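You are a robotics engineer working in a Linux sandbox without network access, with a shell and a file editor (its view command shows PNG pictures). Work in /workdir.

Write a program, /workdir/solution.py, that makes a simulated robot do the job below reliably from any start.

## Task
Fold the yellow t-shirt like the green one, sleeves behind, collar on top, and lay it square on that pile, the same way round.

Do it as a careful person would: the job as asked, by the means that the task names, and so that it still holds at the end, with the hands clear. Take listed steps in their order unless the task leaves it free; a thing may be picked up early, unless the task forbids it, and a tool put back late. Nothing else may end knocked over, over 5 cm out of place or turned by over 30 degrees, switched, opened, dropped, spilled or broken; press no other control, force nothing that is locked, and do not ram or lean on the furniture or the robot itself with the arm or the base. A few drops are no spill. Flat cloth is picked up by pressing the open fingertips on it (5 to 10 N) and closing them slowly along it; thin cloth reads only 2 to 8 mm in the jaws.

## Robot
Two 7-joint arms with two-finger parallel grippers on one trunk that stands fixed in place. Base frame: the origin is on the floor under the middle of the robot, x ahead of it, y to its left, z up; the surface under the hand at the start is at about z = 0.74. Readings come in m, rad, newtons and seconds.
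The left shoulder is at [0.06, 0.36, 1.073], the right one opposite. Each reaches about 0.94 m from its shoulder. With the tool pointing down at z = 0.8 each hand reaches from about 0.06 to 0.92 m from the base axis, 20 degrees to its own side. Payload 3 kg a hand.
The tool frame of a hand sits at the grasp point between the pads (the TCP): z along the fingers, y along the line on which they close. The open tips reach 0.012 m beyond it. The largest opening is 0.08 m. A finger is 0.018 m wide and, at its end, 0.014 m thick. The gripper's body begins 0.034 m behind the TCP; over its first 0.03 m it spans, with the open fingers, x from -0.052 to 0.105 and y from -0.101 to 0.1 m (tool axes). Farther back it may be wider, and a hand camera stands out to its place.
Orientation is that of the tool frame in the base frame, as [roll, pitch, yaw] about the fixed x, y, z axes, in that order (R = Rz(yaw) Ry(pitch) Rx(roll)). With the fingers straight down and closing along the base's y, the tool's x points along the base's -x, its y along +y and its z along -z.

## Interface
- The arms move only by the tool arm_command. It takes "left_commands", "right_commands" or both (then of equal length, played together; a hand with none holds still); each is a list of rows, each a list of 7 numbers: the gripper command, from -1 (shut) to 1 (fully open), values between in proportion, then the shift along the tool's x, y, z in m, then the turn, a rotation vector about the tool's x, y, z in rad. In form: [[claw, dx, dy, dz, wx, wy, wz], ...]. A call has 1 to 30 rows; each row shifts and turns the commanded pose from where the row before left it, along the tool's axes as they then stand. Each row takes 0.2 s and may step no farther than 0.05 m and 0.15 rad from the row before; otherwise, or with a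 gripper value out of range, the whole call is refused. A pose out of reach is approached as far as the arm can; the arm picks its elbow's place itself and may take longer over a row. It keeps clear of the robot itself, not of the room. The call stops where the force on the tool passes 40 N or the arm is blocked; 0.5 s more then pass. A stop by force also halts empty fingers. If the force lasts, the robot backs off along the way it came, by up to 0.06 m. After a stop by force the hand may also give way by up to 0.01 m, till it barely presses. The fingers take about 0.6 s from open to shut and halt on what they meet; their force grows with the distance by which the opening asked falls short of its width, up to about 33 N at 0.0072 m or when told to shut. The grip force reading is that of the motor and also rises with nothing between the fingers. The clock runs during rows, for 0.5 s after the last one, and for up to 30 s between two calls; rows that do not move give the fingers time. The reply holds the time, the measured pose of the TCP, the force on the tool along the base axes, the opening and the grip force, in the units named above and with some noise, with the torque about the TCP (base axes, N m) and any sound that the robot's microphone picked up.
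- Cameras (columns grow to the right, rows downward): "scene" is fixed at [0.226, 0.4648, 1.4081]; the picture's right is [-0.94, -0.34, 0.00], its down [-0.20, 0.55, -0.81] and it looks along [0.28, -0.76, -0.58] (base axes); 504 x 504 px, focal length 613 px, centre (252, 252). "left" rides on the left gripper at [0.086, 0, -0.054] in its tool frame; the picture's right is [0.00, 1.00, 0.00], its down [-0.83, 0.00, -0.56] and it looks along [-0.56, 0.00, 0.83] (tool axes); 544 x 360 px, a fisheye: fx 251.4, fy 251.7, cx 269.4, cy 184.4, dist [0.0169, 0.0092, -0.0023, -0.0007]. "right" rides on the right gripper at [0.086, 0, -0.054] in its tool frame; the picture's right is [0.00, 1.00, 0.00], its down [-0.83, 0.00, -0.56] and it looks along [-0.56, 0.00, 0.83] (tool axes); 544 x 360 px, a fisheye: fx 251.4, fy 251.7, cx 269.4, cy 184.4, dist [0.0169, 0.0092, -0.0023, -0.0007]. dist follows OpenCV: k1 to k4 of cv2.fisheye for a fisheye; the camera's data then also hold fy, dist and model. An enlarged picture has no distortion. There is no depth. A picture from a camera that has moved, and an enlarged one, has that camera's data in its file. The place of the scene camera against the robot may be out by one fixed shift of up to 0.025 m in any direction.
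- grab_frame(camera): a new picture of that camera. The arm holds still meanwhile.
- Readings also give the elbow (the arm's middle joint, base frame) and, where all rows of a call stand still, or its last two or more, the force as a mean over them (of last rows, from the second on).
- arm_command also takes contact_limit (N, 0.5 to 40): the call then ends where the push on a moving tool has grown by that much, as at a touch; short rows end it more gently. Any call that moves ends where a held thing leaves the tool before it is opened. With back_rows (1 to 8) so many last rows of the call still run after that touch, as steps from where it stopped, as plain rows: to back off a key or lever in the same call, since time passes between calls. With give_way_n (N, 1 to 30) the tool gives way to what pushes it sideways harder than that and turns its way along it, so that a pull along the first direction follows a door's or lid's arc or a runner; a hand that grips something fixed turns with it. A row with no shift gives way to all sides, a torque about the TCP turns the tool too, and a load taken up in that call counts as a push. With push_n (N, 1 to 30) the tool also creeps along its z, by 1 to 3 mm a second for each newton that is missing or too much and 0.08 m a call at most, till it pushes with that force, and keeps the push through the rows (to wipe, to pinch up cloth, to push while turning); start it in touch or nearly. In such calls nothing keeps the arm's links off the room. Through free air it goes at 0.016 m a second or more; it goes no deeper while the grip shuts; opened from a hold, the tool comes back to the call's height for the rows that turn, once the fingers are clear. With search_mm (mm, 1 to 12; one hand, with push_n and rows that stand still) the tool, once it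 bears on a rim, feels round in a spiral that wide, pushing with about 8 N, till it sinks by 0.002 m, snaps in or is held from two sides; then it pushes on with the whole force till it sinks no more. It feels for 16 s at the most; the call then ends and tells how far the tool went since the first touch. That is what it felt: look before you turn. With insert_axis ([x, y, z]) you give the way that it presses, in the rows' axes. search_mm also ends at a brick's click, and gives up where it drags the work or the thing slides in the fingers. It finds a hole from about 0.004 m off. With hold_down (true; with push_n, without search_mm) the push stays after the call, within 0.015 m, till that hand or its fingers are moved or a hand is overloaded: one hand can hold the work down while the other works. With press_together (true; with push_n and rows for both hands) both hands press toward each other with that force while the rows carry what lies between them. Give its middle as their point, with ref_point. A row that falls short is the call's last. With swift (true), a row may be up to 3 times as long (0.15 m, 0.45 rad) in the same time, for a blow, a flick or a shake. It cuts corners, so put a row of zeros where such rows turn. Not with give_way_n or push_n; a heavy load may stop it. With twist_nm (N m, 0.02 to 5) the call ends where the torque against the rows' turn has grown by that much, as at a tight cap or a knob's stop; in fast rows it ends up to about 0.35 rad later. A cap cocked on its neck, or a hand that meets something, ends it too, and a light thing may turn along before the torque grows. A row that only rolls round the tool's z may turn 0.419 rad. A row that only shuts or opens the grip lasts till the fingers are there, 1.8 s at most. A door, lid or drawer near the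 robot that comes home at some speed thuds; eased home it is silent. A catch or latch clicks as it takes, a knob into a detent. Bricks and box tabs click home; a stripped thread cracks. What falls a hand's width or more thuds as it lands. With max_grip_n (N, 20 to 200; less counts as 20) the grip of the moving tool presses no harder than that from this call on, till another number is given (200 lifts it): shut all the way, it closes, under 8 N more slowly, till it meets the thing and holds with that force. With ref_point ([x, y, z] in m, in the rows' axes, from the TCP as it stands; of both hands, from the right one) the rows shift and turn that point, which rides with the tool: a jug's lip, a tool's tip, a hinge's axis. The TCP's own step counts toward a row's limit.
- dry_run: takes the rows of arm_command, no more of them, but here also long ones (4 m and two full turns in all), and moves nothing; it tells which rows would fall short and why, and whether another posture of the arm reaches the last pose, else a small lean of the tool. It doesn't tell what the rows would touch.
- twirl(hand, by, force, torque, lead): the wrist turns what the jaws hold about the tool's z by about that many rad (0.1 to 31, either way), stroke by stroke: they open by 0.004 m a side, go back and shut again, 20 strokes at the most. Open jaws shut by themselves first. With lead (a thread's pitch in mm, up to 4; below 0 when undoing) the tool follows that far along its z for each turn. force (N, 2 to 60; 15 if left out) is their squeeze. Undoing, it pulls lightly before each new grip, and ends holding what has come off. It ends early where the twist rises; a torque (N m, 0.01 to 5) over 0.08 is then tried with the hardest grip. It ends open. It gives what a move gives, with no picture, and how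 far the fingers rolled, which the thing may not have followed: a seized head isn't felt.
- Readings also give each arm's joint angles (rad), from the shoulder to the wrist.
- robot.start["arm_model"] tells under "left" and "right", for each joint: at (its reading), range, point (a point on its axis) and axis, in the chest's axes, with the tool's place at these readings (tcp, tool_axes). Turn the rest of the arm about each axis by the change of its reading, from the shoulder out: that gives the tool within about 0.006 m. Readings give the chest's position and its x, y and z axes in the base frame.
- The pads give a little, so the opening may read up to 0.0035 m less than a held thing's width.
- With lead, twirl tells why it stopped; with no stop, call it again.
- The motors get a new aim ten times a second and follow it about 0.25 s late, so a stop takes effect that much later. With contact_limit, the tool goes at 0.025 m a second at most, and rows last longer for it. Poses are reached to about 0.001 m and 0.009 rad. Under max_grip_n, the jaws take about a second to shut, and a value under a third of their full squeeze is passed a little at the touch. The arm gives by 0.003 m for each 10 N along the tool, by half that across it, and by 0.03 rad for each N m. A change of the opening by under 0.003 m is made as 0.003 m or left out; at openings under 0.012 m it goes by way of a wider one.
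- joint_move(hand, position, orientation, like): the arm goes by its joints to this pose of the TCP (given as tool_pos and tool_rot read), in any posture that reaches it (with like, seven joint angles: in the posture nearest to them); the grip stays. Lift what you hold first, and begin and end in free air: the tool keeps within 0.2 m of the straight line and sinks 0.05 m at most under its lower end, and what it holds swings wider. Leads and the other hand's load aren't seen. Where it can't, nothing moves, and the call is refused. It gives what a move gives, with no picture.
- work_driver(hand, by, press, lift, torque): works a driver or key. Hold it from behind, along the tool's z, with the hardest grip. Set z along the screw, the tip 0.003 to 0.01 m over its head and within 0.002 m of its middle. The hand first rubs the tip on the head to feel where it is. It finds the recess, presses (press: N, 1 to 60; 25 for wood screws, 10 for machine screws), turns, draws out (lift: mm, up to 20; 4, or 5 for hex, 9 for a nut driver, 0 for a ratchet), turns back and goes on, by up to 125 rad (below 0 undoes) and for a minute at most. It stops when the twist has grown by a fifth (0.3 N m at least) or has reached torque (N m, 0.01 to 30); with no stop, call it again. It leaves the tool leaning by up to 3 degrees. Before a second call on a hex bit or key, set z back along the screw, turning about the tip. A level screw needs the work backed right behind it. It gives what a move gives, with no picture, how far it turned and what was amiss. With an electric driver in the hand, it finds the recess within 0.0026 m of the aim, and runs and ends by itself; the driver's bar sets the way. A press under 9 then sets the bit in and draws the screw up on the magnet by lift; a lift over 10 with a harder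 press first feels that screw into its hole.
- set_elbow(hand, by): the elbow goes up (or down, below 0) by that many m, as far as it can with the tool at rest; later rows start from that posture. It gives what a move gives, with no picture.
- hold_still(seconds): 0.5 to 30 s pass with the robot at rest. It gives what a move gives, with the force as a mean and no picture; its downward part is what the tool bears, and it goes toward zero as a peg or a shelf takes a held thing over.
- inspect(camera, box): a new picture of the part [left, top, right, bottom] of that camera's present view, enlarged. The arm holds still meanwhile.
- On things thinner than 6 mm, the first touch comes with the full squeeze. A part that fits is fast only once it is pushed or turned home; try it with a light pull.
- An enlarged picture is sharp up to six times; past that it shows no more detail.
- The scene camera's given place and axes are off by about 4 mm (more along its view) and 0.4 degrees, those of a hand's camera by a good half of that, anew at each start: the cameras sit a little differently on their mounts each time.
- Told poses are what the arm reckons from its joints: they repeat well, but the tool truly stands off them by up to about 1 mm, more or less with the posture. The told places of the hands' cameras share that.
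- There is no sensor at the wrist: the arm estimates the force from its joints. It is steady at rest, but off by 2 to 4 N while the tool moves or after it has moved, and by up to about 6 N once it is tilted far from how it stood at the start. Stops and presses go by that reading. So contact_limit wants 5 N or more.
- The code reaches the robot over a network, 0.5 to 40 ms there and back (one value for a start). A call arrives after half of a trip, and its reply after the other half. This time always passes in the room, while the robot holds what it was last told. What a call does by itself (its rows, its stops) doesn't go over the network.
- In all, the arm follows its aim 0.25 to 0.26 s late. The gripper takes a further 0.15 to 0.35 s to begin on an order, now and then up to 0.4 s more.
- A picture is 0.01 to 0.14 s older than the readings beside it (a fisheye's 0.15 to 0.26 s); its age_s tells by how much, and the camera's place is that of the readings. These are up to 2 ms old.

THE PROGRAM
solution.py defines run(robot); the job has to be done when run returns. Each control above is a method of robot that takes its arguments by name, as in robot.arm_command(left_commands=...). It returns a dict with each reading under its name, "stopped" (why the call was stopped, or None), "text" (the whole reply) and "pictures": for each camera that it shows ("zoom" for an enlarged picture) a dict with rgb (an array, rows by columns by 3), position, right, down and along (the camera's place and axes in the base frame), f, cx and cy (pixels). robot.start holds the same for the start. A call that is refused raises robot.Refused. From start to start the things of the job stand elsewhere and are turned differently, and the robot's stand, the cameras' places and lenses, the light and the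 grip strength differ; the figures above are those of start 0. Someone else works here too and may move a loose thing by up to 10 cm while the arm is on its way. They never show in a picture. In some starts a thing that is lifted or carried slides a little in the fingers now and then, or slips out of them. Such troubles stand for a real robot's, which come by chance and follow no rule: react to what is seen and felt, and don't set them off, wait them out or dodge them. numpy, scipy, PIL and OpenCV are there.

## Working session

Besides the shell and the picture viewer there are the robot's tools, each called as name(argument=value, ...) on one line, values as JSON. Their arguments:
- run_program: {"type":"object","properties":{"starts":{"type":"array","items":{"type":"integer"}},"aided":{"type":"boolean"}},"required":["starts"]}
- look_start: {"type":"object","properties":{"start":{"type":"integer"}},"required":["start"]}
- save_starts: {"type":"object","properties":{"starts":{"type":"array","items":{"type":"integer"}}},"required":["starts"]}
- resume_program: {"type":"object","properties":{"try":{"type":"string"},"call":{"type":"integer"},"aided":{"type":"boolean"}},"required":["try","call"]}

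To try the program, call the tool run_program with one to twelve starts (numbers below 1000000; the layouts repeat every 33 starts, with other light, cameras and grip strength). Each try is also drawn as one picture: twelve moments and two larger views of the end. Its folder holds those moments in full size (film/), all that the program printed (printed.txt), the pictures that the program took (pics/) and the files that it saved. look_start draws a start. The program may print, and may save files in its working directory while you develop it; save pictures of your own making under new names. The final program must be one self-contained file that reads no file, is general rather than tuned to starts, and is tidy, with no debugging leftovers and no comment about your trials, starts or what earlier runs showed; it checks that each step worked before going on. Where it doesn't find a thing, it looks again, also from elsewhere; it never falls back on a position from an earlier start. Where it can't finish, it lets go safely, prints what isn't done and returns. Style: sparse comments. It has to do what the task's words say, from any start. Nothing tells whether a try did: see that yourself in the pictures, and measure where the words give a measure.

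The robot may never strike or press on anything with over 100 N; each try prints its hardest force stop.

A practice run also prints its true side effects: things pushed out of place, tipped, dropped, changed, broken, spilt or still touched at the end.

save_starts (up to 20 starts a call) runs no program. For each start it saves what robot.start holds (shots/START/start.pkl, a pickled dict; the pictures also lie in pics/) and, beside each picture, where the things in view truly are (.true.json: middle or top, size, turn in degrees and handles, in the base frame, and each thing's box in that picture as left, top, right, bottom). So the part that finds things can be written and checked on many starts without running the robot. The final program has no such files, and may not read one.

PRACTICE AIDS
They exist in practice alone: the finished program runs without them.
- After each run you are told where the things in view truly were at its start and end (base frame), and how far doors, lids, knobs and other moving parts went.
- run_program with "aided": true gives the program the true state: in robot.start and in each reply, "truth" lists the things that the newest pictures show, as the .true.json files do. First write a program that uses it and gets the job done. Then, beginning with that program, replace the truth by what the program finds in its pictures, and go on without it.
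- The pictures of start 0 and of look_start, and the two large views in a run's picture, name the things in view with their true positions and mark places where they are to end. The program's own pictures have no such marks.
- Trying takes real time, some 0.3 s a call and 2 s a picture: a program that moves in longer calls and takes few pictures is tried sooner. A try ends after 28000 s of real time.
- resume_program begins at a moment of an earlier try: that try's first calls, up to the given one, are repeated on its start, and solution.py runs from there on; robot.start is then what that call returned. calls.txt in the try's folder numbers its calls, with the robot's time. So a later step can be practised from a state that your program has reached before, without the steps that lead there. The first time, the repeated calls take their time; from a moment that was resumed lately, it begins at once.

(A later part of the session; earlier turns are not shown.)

```bash
cd /workdir && for s in 18 22 25 26 32 11; do echo "=== $s"; grep -v -e '^leg' -e '   pile ' runs/020_start$s/log.txt | sed -e 's/| l \[[^|]*|/|/' -e "s/\"right joints allow a turn about the tool's z of: [^\"]*\", //" | cut -c1-230; done
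```

```text
=== 18
site 0.528 -0.628 0.392 [0.765, -0.39] [0.791, -0.116]
   swing [0.841, 0.297, -0.918, 1.687, 0.245, 1.28, 1.444] [0.82, 0.288, -0.892, 1.689, 0.236, 1.276, 1.449]
pile [0.751, -0.382] -7.765 wall -0.634 0.09200000017881393 [([0.75, -0.384], -10.0), ([0.76, -0.387], -12.0)]
free goal [0.671, -0.157] strip at 0.162 0.162
   swing [0.838, 0.293, -0.899, 1.686, 0.238, 1.279, 1.461] [0.829, 0.286, -0.887, 1.689, 0.232, 1.276, 1.463]
pile [0.751, -0.382] -8.13 wall -0.634 0.09300000220537186 [([0.75, -0.384], -10.0), ([0.76, -0.387], -12.0)]
goal [0.671, -0.157] strain 0.194
stroke 1 [0.782, -0.499] [-0.255, 0.967] 0.238 -98.13
   swing [0.645, 1.507, -1.5, 1.308, 1.316, 1.418, 1.071] [0.632, 1.449, -1.433, 1.3, 1.236, 1.374, 1.086]
  down t=14.6/34 | r [ 0.782 -0.5    0.764] F[-0.5, 1.4, 1.0] w0.0699 el -0.26 arm -0.53
  slid t=18.7/103 | r [ 0.719 -0.262  0.764] F[-0.6, -1.7, 1.1] w0.0699 el -0.12 arm -0.319
   swing [0.359, 0.369, 0.043, 1.443, -0.016, 1.33, 1.974] [0.377, 0.37, 0.019, 1.443, -0.007, 1.33, 1.97]
pile [0.702, -0.153] -6.34 wall -0.634 0.0 [([0.701, -0.154], -7.0), ([0.714, -0.168], -7.0)]
goal [0.682, -0.138] strain 0.019
stroke 2 [0.833, -0.226] [-0.872, 0.489] 0.025 -6.34
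   swing [0.819, 1.213, -1.064, 1.234, 1.068, 1.053, -0.134] [0.794, 1.173, -1.0, 1.239, 1.0, 1.019, -0.119]
  down t=33.5/134 | r [ 0.833 -0.228  0.765] F[-0.6, 0.7, 0.5] w0.0699 el -0.2 arm -0.404
  slid t=34.7/145 | r [ 0.799 -0.207  0.765] F[1.2, 0.0, 1.7] w0.0699 el -0.17 arm -0.308
   swing [0.417, 0.384, -0.01, 1.419, 0.004, 1.338, 1.977] [0.414, 0.384, -0.007, 1.419, 0.002, 1.339, 1.976]
pile [0.678, -0.147] -6.34 wall -0.634 0.0 [([0.676, -0.15], -7.0), ([0.687, -0.158], -4.0)]
goal [0.678, -0.147] strain 0
dry fold -1 [0.678, -0.147] [0.648, 0.377]
shoulders t=47.2/169 | r [0.574 0.357 0.859] F[0.5, 1.2, -1.8] w0.0365 el -0.09 arm -0.397
   dry left hand would fall short: row 6, 7 (row 6: the arm would meet the other arm; short by 0.014 m and 0.0 rad; another posture of the arm reaches the last pose) / right hand would fall short: row 7 (row 7: the arm would meet 
TROUBLE the arms would meet
   swing [0.385, 0.393, 0.023, 1.201, -0.009, 1.547, 1.977] [0.396, 0.393, 0.005, 1.201, 0.0, 1.548, 1.97]
stroke 3 [0.643, -0.031] [0.285, -0.958] 0.246 -96.34
   swing [1.266, 1.013, -0.955, 1.45, 0.489, 1.263, 1.977] [1.25, 0.993, -0.925, 1.454, 0.456, 1.251, 1.997]
  down t=59.9/233 | r [ 0.643 -0.031  0.766] F[-2.8, 0.9, 4.7] w0.0703 el -0.09 arm -0.399
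  slid t=64.2/340 | r [ 0.714 -0.275  0.764] F[-2.4, 3.8, 5.2] w0.0703 el -0.15 arm -0.32
   swing [0.852, 0.306, -0.966, 1.481, 0.251, 1.485, 1.457] [0.822, 0.297, -0.927, 1.478, 0.236, 1.485, 1.471]
back [0.699, -0.461] 80.797 home [0.751, -0.382] -8.13
stroke 0 [0.619, -0.474] [0.532, 0.847] 0.094 80.797
   swing [0.867, 1.177, -1.424, 2.003, 1.493, 1.586, -2.504] [0.848, 1.096, -1.377, 2.002, 1.435, 1.518, -2.503]
  down t=78.1/385 | r [ 0.62  -0.474  0.764] F[2.8, 0.4, 2.0] w0.0703 el -0.21 arm -0.561
  slid t=80.3/414 | r [ 0.677 -0.382  0.764] F[0.2, -1.1, 0.1] w0.0703 el -0.18 arm -0.481
   swing [0.851, 0.305, -0.961, 1.481, 0.25, 1.485, 1.461] [0.838, 0.304, -0.946, 1.477, 0.244, 1.489, 1.464]
back [0.752, -0.331] -6.476 home [0.751, -0.382] -8.13
stroke 3 [0.754, -0.219] [-0.019, -1.0] 0.051 -96.476
   swing [0.853, 1.005, -0.832, 1.358, 0.352, 1.158, 1.778] [0.84, 0.99, -0.81, 1.36, 0.33, 1.154, 1.791]
   !! [array([ 0.754, -0.219,  0.764])] ["stopped in row 6 (right hand): the force on the tool changed by as much as was asked; the commanded pose now lies on the row's line, as far along as the tool got"]
trouble t=93.2/460 | r [ 0.754 -0.218  0.794] F[-0.2, -0.1, 0.1] w0.0703 el -0.18 arm -0.499
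=== 22
site 0.238 -0.58 0.41 [0.418, -0.382] [0.48, -0.145]
   swing [-0.34, -0.555, 0.354, 2.453, 0.196, 1.222, 1.468] [-0.335, -0.557, 0.349, 2.456, 0.195, 1.218, 1.468]
pile [0.423, -0.381] -14.036 wall -0.586 0.09300000220537186 [([0.421, -0.379], -17.0), ([0.431, -0.377], -19.0)]
free goal [0.463, -0.321] strip at 0.101 0.066
   swing [-0.338, -0.555, 0.356, 2.453, 0.197, 1.222, 1.471] [-0.333, -0.557, 0.351, 2.456, 0.195, 1.218, 1.47]
pile [0.423, -0.379] -14.931 wall -0.586 0.09200000017881393 [([0.421, -0.379], -17.0), ([0.431, -0.377], -19.0)]
goal [0.403, -0.349] strain 0.056
stroke 2 [0.542, -0.471] [-0.79, 0.614] 0.034 -14.931
   swing [1.244, 0.691, -1.333, 2.452, 1.215, 0.654, -0.753] [1.227, 0.642, -1.314, 2.457, 1.173, 0.614, -0.731]
  down t=13.7/32 | r [ 0.543 -0.472  0.764] F[-1.4, -0.6, 1.6] w0.0699 el -0.2 arm -0.466
  slid t=15.0/34 | r [ 0.503 -0.442  0.764] F[-0.5, -1.0, 0.7] w0.0699 el -0.19 arm -0.415
   swing [-0.313, -0.554, 0.385, 2.446, 0.211, 1.223, 1.516] [-0.304, -0.553, 0.379, 2.447, 0.206, 1.22, 1.522]
pile [0.395, -0.368] -11.31 wall -0.586 0.09000000357627869 [([0.392, -0.367], -13.0), ([0.402, -0.368], -15.0)]
goal [0.375, -0.338] strain 0.042
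stroke 1 [0.419, -0.487] [-0.201, 0.98] 0.033 -101.31
   swing [1.644, 0.605, -1.634, 2.767, 0.77, 0.604, 1.07] [1.641, 0.621, -1.628, 2.765, 0.787, 0.616, 1.059]
  down t=28.7/59 | r [ 0.419 -0.488  0.764] F[-1.6, -0.1, -0.2] w0.0699 el -0.23 arm -0.472
  slid t=29.9/61 | r [ 0.411 -0.448  0.765] F[-2.5, -1.4, -0.4] w0.0699 el -0.21 arm -0.439
   swing [-0.291, -0.548, 0.415, 2.436, 0.225, 1.224, 1.561] [-0.283, -0.546, 0.407, 2.436, 0.222, 1.223, 1.56]
pile [0.389, -0.337] -8.13 wall -0.584 0.0860000029206276 [([0.385, -0.337], -10.0), ([0.397, -0.348], -12.0)]
goal [0.369, -0.337] strain 0.011
dry fold -1 [0.409, -0.322] [0.547, 0.27]
shoulders t=39.9/80 | r [0.476 0.249 0.858] F[0.6, 0.3, 0.4] w0.0361 el -0.12 arm -0.478
turned t=46.1/90 | r [ 0.539 -0.206  1.221] F[-0.6, -0.5, -1.8] w0.0361 el -0.4 arm -0.52
[0.887, -0.283, -0.559, 1.972, 0.026, 1.323, -1.101]
   swing [-0.182, -0.255, 0.374, 1.967, 0.288, 1.356, -1.299] [-0.159, -0.253, 0.354, 1.967, 0.279, 1.353, -1.293]
swung t=48.5/92 | r [ 0.539 -0.206  1.221] F[-0.6, 1.4, -1.2] w0.0361 el -0.33 arm -0.45
   swing [-0.307, -0.562, 0.382, 2.244, 0.202, 1.429, 1.562] [-0.307, -0.564, 0.382, 2.246, 0.204, 1.428, 1.566]
stroke 0 [0.261, -0.259] [0.857, -0.516] 0.051 -8.13
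   swing [2.762, 0.304, -1.777, 2.886, 2.762, -0.221, -1.629] [0.461, -0.241, 0.689, 3.035, 2.272, -0.281, -1.018]
   dry right hand would fall short: row 1, 2 (row 1: the arm would meet the robot's body; short by 0.008 m and 0.0 rad; no clear posture reaches the last pose from here; it does with the tool turned by [-0.244, 0.035, -0.105] rad 
   !! [array([ 0.261, -0.239,  0.83 ])] ["right hand out of reach, approached as far as the arm can: row 1 (row 1: the arm would meet the robot's body; short by 0.008 m and 0.0 rad)", "right joints allow a turn about the tool's z 
trouble t=72.6/127 | r [ 0.26  -0.253  0.862] F[-1.4, -0.2, -1.3] w0.0701 el -0.28 arm -0.519
=== 25
site 0.326 -0.534 0.452 [0.521, -0.391] [0.606, -0.032]
   swing [-0.56, -0.35, 0.557, 2.257, 0.196, 1.192, 1.466] [-0.532, -0.347, 0.531, 2.26, 0.19, 1.189, 1.471]
pile [0.523, -0.382] -5.572 wall -0.54 0.10100000351667404 [([0.519, -0.384], -6.0), ([0.529, -0.387], -9.0)]
free goal [0.523, -0.277] strip at 0.13 0.095
   swing [-0.566, -0.345, 0.565, 2.251, 0.196, 1.192, 1.47] [-0.532, -0.34, 0.534, 2.253, 0.187, 1.187, 1.475]
pile [0.522, -0.382] -5.711 wall -0.54 0.10400000214576721 [([0.519, -0.384], -6.0), ([0.529, -0.387], -9.0)]
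goal [0.522, -0.277] strain 0.11
stroke 1 [0.522, -0.494] [-0.0, 1.0] 0.105 -95.711
   swing [1.373, 0.625, -1.343, 2.471, 0.695, 0.671, 1.154] [1.37, 0.614, -1.34, 2.475, 0.679, 0.663, 1.164]
  down t=14.0/34 | r [ 0.523 -0.494  0.765] F[-0.6, -1.1, 3.2] w0.0699 el -0.23 arm -0.493
  slid t=16.2/38 | r [ 0.522 -0.383  0.764] F[-0.4, -0.8, 1.4] w0.0699 el -0.17 arm -0.413
   swing [-0.448, -0.302, 0.666, 2.197, 0.199, 1.192, 1.692] [-0.464, -0.309, 0.679, 2.199, 0.209, 1.19, 1.684]
pile [0.521, -0.278] 0.0 wall -0.54 0.08500000089406967 [([0.516, -0.276], -3.0), ([0.527, -0.288], -4.0)]
goal [0.521, -0.278] strain 0
dry fold -1 [0.521, -0.278] [0.547, 0.298]
shoulders t=28.3/59 | r [0.474 0.282 0.864] F[-0.1, -0.6, -0.2] w0.0355 el -0.12 arm -0.442
   dry right hand would fall short: row 3, 4, 5, 6, 7, 8 (row 3: the arm would meet the other arm; short by 0.005 m and 0.0 rad; another posture of the arm reaches the last pose)
TROUBLE the arms would meet
   dry right hand would fall short: row 1, 2 (row 1: the arm would meet the other arm; short by 0.047 m and 0.0 rad; no clear posture reaches the last pose from here; it does with the tool turned by [0.262, 0.0, 0.052] rad about t
   dry left hand would fall short: row 3, 4 (row 3: the arm would meet the other arm; short by 0.059 m and 0.349 rad; no clear posture reaches the last pose from here)
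=== 26
site 0.284 -0.632 0.37 [0.46, -0.452] [0.454, -0.206]
   swing [-0.46, -0.508, 0.31, 2.426, 0.16, 1.208, 1.327] [-0.449, -0.506, 0.3, 2.426, 0.155, 1.204, 1.333]
pile [0.46, -0.444] 8.13 wall -0.644 0.1080000028014183 [([0.456, -0.441], 7.0), ([0.468, -0.431], 5.0)]
free goal [0.48, -0.369] strip at 0.043 0.008
   swing [-0.447, -0.511, 0.315, 2.427, 0.163, 1.209, 1.343] [-0.44, -0.513, 0.311, 2.431, 0.161, 1.206, 1.346]
pile [0.459, -0.444] 8.13 wall -0.642 0.0989999994635582 [([0.456, -0.441], 7.0), ([0.468, -0.431], 5.0)]
goal [0.499, -0.414] strain 0.074
stroke 0 [0.33, -0.482] [0.857, 0.516] 0.05 8.13
   swing [1.563, 0.74, -1.808, 2.937, 1.553, 0.882, -1.737] [0.806, -0.456, -1.114, 2.847, 2.133, -0.278, -2.667]
  down t=16.0/34 | r [ 0.33  -0.482  0.764] F[0.9, 1.4, 1.4] w0.0701 el -0.28 arm -0.601
   !! [array([ 0.385, -0.449,  0.764])] ['stops so far: 1, the hardest at 40 N', 'stopped in row 5 (right hand): the force on the tool passed its limit at 40 N (the readings are from after the stop); the commanded pose is now the 
trouble t=17.6/37 | r [ 0.368 -0.458  0.767] F[1.1, -0.1, 3.2] w0.0699 el -0.26 arm -0.393
   swing [-0.444, -0.515, 0.313, 2.43, 0.163, 1.209, 1.343] [-0.421, -0.51, 0.291, 2.429, 0.152, 1.211, 1.349]
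pile [0.491, -0.429] 7.125 wall -0.642 0.09000000357627869 [([0.491, -0.425], 6.0), ([0.49, -0.42], 4.0)]
goal [0.511, -0.414] strain 0.059
stroke 0 [0.361, -0.482] [0.866, 0.501] 0.025 7.125
   swing [1.706, 0.579, -1.865, 2.937, 1.616, 0.643, -1.724] [1.761, 0.661, -1.89, 2.979, 1.649, 0.7, -1.717]
  down t=34.3/62 | r [ 0.361 -0.483  0.764] F[0.8, 1.0, 1.2] w0.0701 el -0.18 arm -0.552
  slid t=35.4/64 | r [ 0.394 -0.462  0.763] F[1.3, 1.6, 0.6] w0.0701 el -0.18 arm -0.408
   swing [-0.579, -0.371, 0.508, 2.284, 0.191, 1.192, 1.398] [-0.555, -0.365, 0.487, 2.283, 0.183, 1.192, 1.405]
pile [0.523, -0.423] 5.194 wall -0.64 0.08900000154972076 [([0.521, -0.421], 5.0), ([0.52, -0.417], 4.0)]
goal [0.483, -0.423] strain 0.064
stroke 2 [0.662, -0.423] [-1.0, 0.0] 0.04 5.194
   swing [0.999, 0.867, -1.176, 2.06, 1.216, 0.847, -0.953] [0.969, 0.813, -1.129, 2.066, 1.166, 0.796, -0.935]
  down t=50.2/85 | r [ 0.662 -0.424  0.764] F[2.1, 0.7, 1.3] w0.0701 el -0.19 arm -0.483
  slid t=51.5/88 | r [ 0.61  -0.423  0.764] F[1.6, 0.5, 0.6] w0.0701 el -0.19 arm -0.437
   swing [-0.481, -0.45, 0.396, 2.367, 0.181, 1.2, 1.384] [-0.496, -0.452, 0.41, 2.367, 0.185, 1.204, 1.381]
pile [0.484, -0.43] 7.431 wall -0.642 0.08900000154972076 [([0.483, -0.427], 7.0), ([0.495, -0.419], 5.0)]
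goal [0.504, -0.415] strain 0.059
stroke 0 [0.355, -0.482] [0.863, 0.505] 0.025 7.431
   swing [1.686, 0.583, -1.86, 2.937, 1.603, 0.66, -1.732] [1.778, 0.691, -1.901, 3.002, 1.665, 0.721, -1.731]
  down t=66.6/111 | r [ 0.355 -0.481  0.765] F[1.2, 1.6, 1.4] w0.0701 el -0.18 arm -0.487
  slid t=67.8/113 | r [ 0.387 -0.463  0.766] F[-3.0, -1.3, 7.2] w0.0701 el -0.18 arm -0.41
   swing [-0.552, -0.389, 0.479, 2.304, 0.189, 1.193, 1.396] [-0.525, -0.384, 0.454, 2.304, 0.182, 1.192, 1.403]
pile [0.508, -0.424] 5.194 wall -0.64 0.08900000154972076 [([0.507, -0.421], 4.0), ([0.509, -0.417], 3.0)]
goal [0.468, -0.424] strain 0.059
stroke 2 [0.647, -0.424] [-1.0, 0.0] 0.04 5.194
   swing [1.028, 0.834, -1.186, 2.114, 1.214, 0.822, -0.972] [0.998, 0.78, -1.141, 2.121, 1.164, 0.77, -0.953]
  down t=82.6/135 | r [ 0.647 -0.424  0.763] F[1.3, 1.1, 1.9] w0.0701 el -0.19 arm -0.484
  slid t=83.9/139 | r [ 0.594 -0.424  0.764] F[1.6, 0.7, 3.0] w0.0701 el -0.19 arm -0.433
dry fold 1 [0.488, -0.379] [0.523, -0.188]
   dry left hand would fall short: row 4 (row 4: the arm would meet the other arm; short by 0.054 m and 0.209 rad; another posture of the arm reaches the last pose)
TROUBLE the arms would meet
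   swing [-0.443, -0.509, 0.323, 2.218, 0.157, 1.412, 1.387] [-0.422, -0.51, 0.307, 2.222, 0.15, 1.407, 1.393]
stroke 3 [0.505, -0.309] [-0.304, -0.953] 0.021 -84.806
   swing [1.652, 0.536, -1.351, 2.541, 0.279, 0.581, 1.549] [1.653, 0.543, -1.351, 2.538, 0.284, 0.586, 1.548]
  down t=104.4/180 | r [ 0.505 -0.309  0.764] F[1.4, 1.1, -0.2] w0.0701 el -0.15 arm -0.489
  slid t=105.5/193 | r [ 0.497 -0.335  0.766] F[1.0, 3.9, 5.0] w0.0699 el -0.16 arm -0.382
   swing [-0.456, -0.52, 0.292, 2.231, 0.145, 1.414, 1.346] [-0.447, -0.518, 0.284, 2.231, 0.143, 1.414, 1.349]
back [0.464, -0.441] 5.893 home [0.459, -0.444] 8.13
off 0.005
   swing [-0.064, -0.949, 0.202, 2.633, 0.165, 1.449, -0.465] [-0.044, -0.946, 0.187, 2.634, 0.154, 1.445, -0.456]
end t=114.1/221 | r [ 0.33 -0.3   1.15] F[3.0, 0.5, -0.7] w0.0701 el -0.34 arm -0.506
=== 32
site 0.382 -0.612 0.368 [0.591, -0.468] [0.605, -0.212]
   swing [-1.385, -0.23, 1.206, 2.024, 0.229, 1.209, 1.301] [-1.333, -0.202, 1.166, 2.025, 0.201, 1.204, 1.325]
pile [0.593, -0.451] 24.624 wall -0.634 0.13199999928474426 [([0.589, -0.455], 23.0), ([0.596, -0.448], 21.0)]
free goal [0.593, -0.331] strip at 0.104 0.069
   swing [-1.367, -0.225, 1.21, 2.022, 0.225, 1.209, 1.324] [-1.321, -0.206, 1.173, 2.025, 0.204, 1.204, 1.34]
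pile [0.591, -0.452] 24.444 wall -0.634 0.11299999803304672 [([0.589, -0.455], 23.0), ([0.596, -0.448], 21.0)]
goal [0.591, -0.332] strain 0.185
stroke 1 [0.595, -0.573] [-0.027, 1.0] 0.12 -65.556
   swing [1.027, 0.86, -1.25, 2.219, 1.023, 0.753, 0.274] [1.007, 0.819, -1.225, 2.224, 0.983, 0.721, 0.295]
  down t=15.1/36 | r [ 0.595 -0.573  0.764] F[0.2, -0.7, 1.9] w0.0701 el -0.24 arm -0.548
  slid t=17.6/90 | r [ 0.59  -0.446  0.764] F[0.2, -2.2, 2.9] w0.0698 el -0.17 arm -0.447
   swing [-1.038, -0.182, 1.123, 2.026, 0.176, 1.2, 1.586] [-0.951, -0.154, 1.049, 2.025, 0.14, 1.199, 1.614]
pile [0.57, -0.334] 27.121 wall -0.634 0.09099999815225601 [([0.567, -0.338], 28.0), ([0.576, -0.347], 26.0)]
goal [0.57, -0.334] strain 0
dry fold 1 [0.57, -0.334] [0.523, -0.11]
shoulders t=28.9/115 | r [ 0.598 -0.089  0.86 ] F[-1.3, 0.0, 1.8] w0.0358 el -0.39 arm -0.492
turned t=34.8/123 | r [ 0.61  -0.21   1.218] F[-0.6, -0.6, 1.8] w0.0358 el -0.36 arm -0.475
[-0.637, 0.089, 0.874, 1.618, 0.133, 1.511, -1.819]
   swing [-0.046, 0.061, 0.253, 1.615, 0.178, 1.521, -1.851] [-0.077, 0.063, 0.286, 1.614, 0.176, 1.52, -1.848]
swung t=37.4/126 | r [ 0.61  -0.21   1.218] F[0.6, -0.8, 1.7] w0.0358 el -0.34 arm -0.463
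   swing [-0.793, -0.234, 0.846, 1.903, 0.177, 1.397, 1.579] [-0.705, -0.211, 0.773, 1.902, 0.148, 1.396, 1.599]
stroke 3 [0.549, -0.219] [0.177, -0.984] 0.12 -62.879
   swing [1.542, 0.516, -1.136, 2.397, 0.172, 0.512, 1.41] [1.545, 0.52, -1.136, 2.395, 0.18, 0.515, 1.405]
  down t=69.7/205 | r [ 0.551 -0.218  0.769] F[-0.5, -1.8, 14.7] w0.0694 el -0.14 arm -0.484
  slid t=72.3/253 | r [ 0.572 -0.338  0.769] F[-2.3, 7.0, 23.6] w0.0701 el -0.19 arm -0.403
   swing [-1.301, -0.236, 1.106, 1.843, 0.214, 1.409, 1.329] [-1.239, -0.215, 1.058, 1.847, 0.19, 1.4, 1.351]
back [0.569, -0.384] 89.363 home [0.591, -0.452] 24.444
stroke 2 [0.522, -0.245] [0.317, -0.948] 0.071 -90.637
   swing [1.571, 0.519, -1.198, 2.389, 0.2, 0.715, 1.805] [1.56, 0.51, -1.19, 2.388, 0.19, 0.717, 1.81]
  down t=88.3/335 | r [ 0.522 -0.244  0.765] F[-1.5, -0.6, 3.8] w0.0698 el -0.14 arm -0.512
  slid t=90.3/374 | r [ 0.55  -0.325  0.764] F[-1.0, 1.9, 5.2] w0.0698 el -0.16 arm -0.376
   swing [-1.301, -0.236, 1.106, 1.843, 0.214, 1.409, 1.329] [-1.241, -0.213, 1.058, 1.847, 0.194, 1.401, 1.346]
back [0.587, -0.392] 77.127 home [0.591, -0.452] 24.444
stroke 2 [0.578, -0.248] [0.066, -0.998] 0.059 -102.873
   swing [1.275, 0.587, -1.001, 2.151, 0.211, 0.867, 1.951] [1.262, 0.578, -0.99, 2.149, 0.199, 0.869, 1.962]
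  down t=107.6/446 | r [ 0.578 -0.248  0.764] F[0.4, -1.9, 3.6] w0.0698 el -0.13 arm -0.513
  slid t=109.3/474 | r [ 0.583 -0.321  0.764] F[-0.6, 0.0, 2.3] w0.0698 el -0.15 arm -0.365
   swing [-1.301, -0.236, 1.106, 1.843, 0.214, 1.409, 1.329] [-1.236, -0.211, 1.056, 1.845, 0.187, 1.403, 1.353]
back [0.566, -0.489] -5.607 home [0.591, -0.452] 24.444
stroke 1 [0.508, -0.474] [0.478, 0.879] 0.045 84.393
   swing [1.039, 0.903, -1.46, 2.352, 1.307, 1.387, -2.691] [1.03, 0.827, -1.435, 2.356, 1.26, 1.319, -2.677]
   !! [array([ 0.508, -0.474,  0.764])] ["stopped in row 7 (right hand): the force on the tool changed by as much as was asked; the commanded pose now lies on the row's line, as far along as the tool got"]
trouble t=125.7/534 | r [ 0.508 -0.474  0.792] F[-1.2, -0.2, 2.2] w0.0698 el -0.2 arm -0.548
=== 11
site 0.336 -0.534 0.472 [0.555, -0.355] [0.606, -0.021]
   swing [-0.717, -0.259, 0.765, 2.144, 0.192, 1.192, 1.53] [-0.672, -0.246, 0.726, 2.143, 0.173, 1.194, 1.545]
pile [0.547, -0.347] 11.31 wall -0.538 0.10000000149011612 [([0.544, -0.348], 11.0), ([0.555, -0.336], 8.0)]
free goal [0.547, -0.257] strip at 0.16 0.125
   swing [-0.648, -0.276, 0.714, 2.168, 0.193, 1.191, 1.545] [-0.656, -0.276, 0.724, 2.166, 0.192, 1.196, 1.546]
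pile [0.547, -0.348] 12.265 wall -0.538 0.08900000154972076 [([0.544, -0.348], 11.0), ([0.555, -0.336], 8.0)]
goal [0.547, -0.258] strain 0.085
stroke 1 [0.547, -0.462] [-0.0, 1.0] 0.09 -77.735
   swing [1.314, 0.64, -1.285, 2.425, 0.753, 0.624, 0.813] [1.311, 0.621, -1.281, 2.431, 0.726, 0.611, 0.831]
  down t=15.8/36 | r [ 0.547 -0.462  0.764] F[0.2, -1.2, -0.4] w0.0701 el -0.21 arm -0.49
  slid t=17.8/40 | r [ 0.548 -0.366  0.765] F[-1.0, -1.5, 0.2] w0.0701 el -0.17 arm -0.397
   swing [-0.584, -0.22, 0.829, 2.105, 0.174, 1.192, 1.739] [-0.543, -0.209, 0.792, 2.103, 0.162, 1.192, 1.751]
pile [0.539, -0.259] 17.103 wall -0.538 0.08900000154972076 [([0.534, -0.26], 16.0), ([0.545, -0.261], 14.0)]
goal [0.559, -0.259] strain 0.005
dry fold -1 [0.539, -0.244] [0.547, 0.362]
shoulders t=31.3/62 | r [0.475 0.341 0.86 ] F[-2.9, -0.4, -0.4] w0.0364 el -0.08 arm -0.427
   dry left hand would fall short: row 8 (row 8: the arm would meet the other arm; short by 0.018 m and 0.0 rad; another posture of the arm reaches the last pose) / right hand would fall short: row 4, 5, 6, 7, 8 (row 4: the arm wo
TROUBLE the arms would meet
   dry right hand would fall short: row 1, 2 (row 1: the arm would meet the other arm; short by 0.047 m and 0.07 rad; no clear posture reaches the last pose from here; it does with the tool turned by [0.262, 0.0, 0.052] rad about 
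   dry left hand would fall short: row 3, 4 (row 3: the arm would meet the other arm; short by 0.07 m and 0.401 rad; no clear posture reaches the last pose from here)
```

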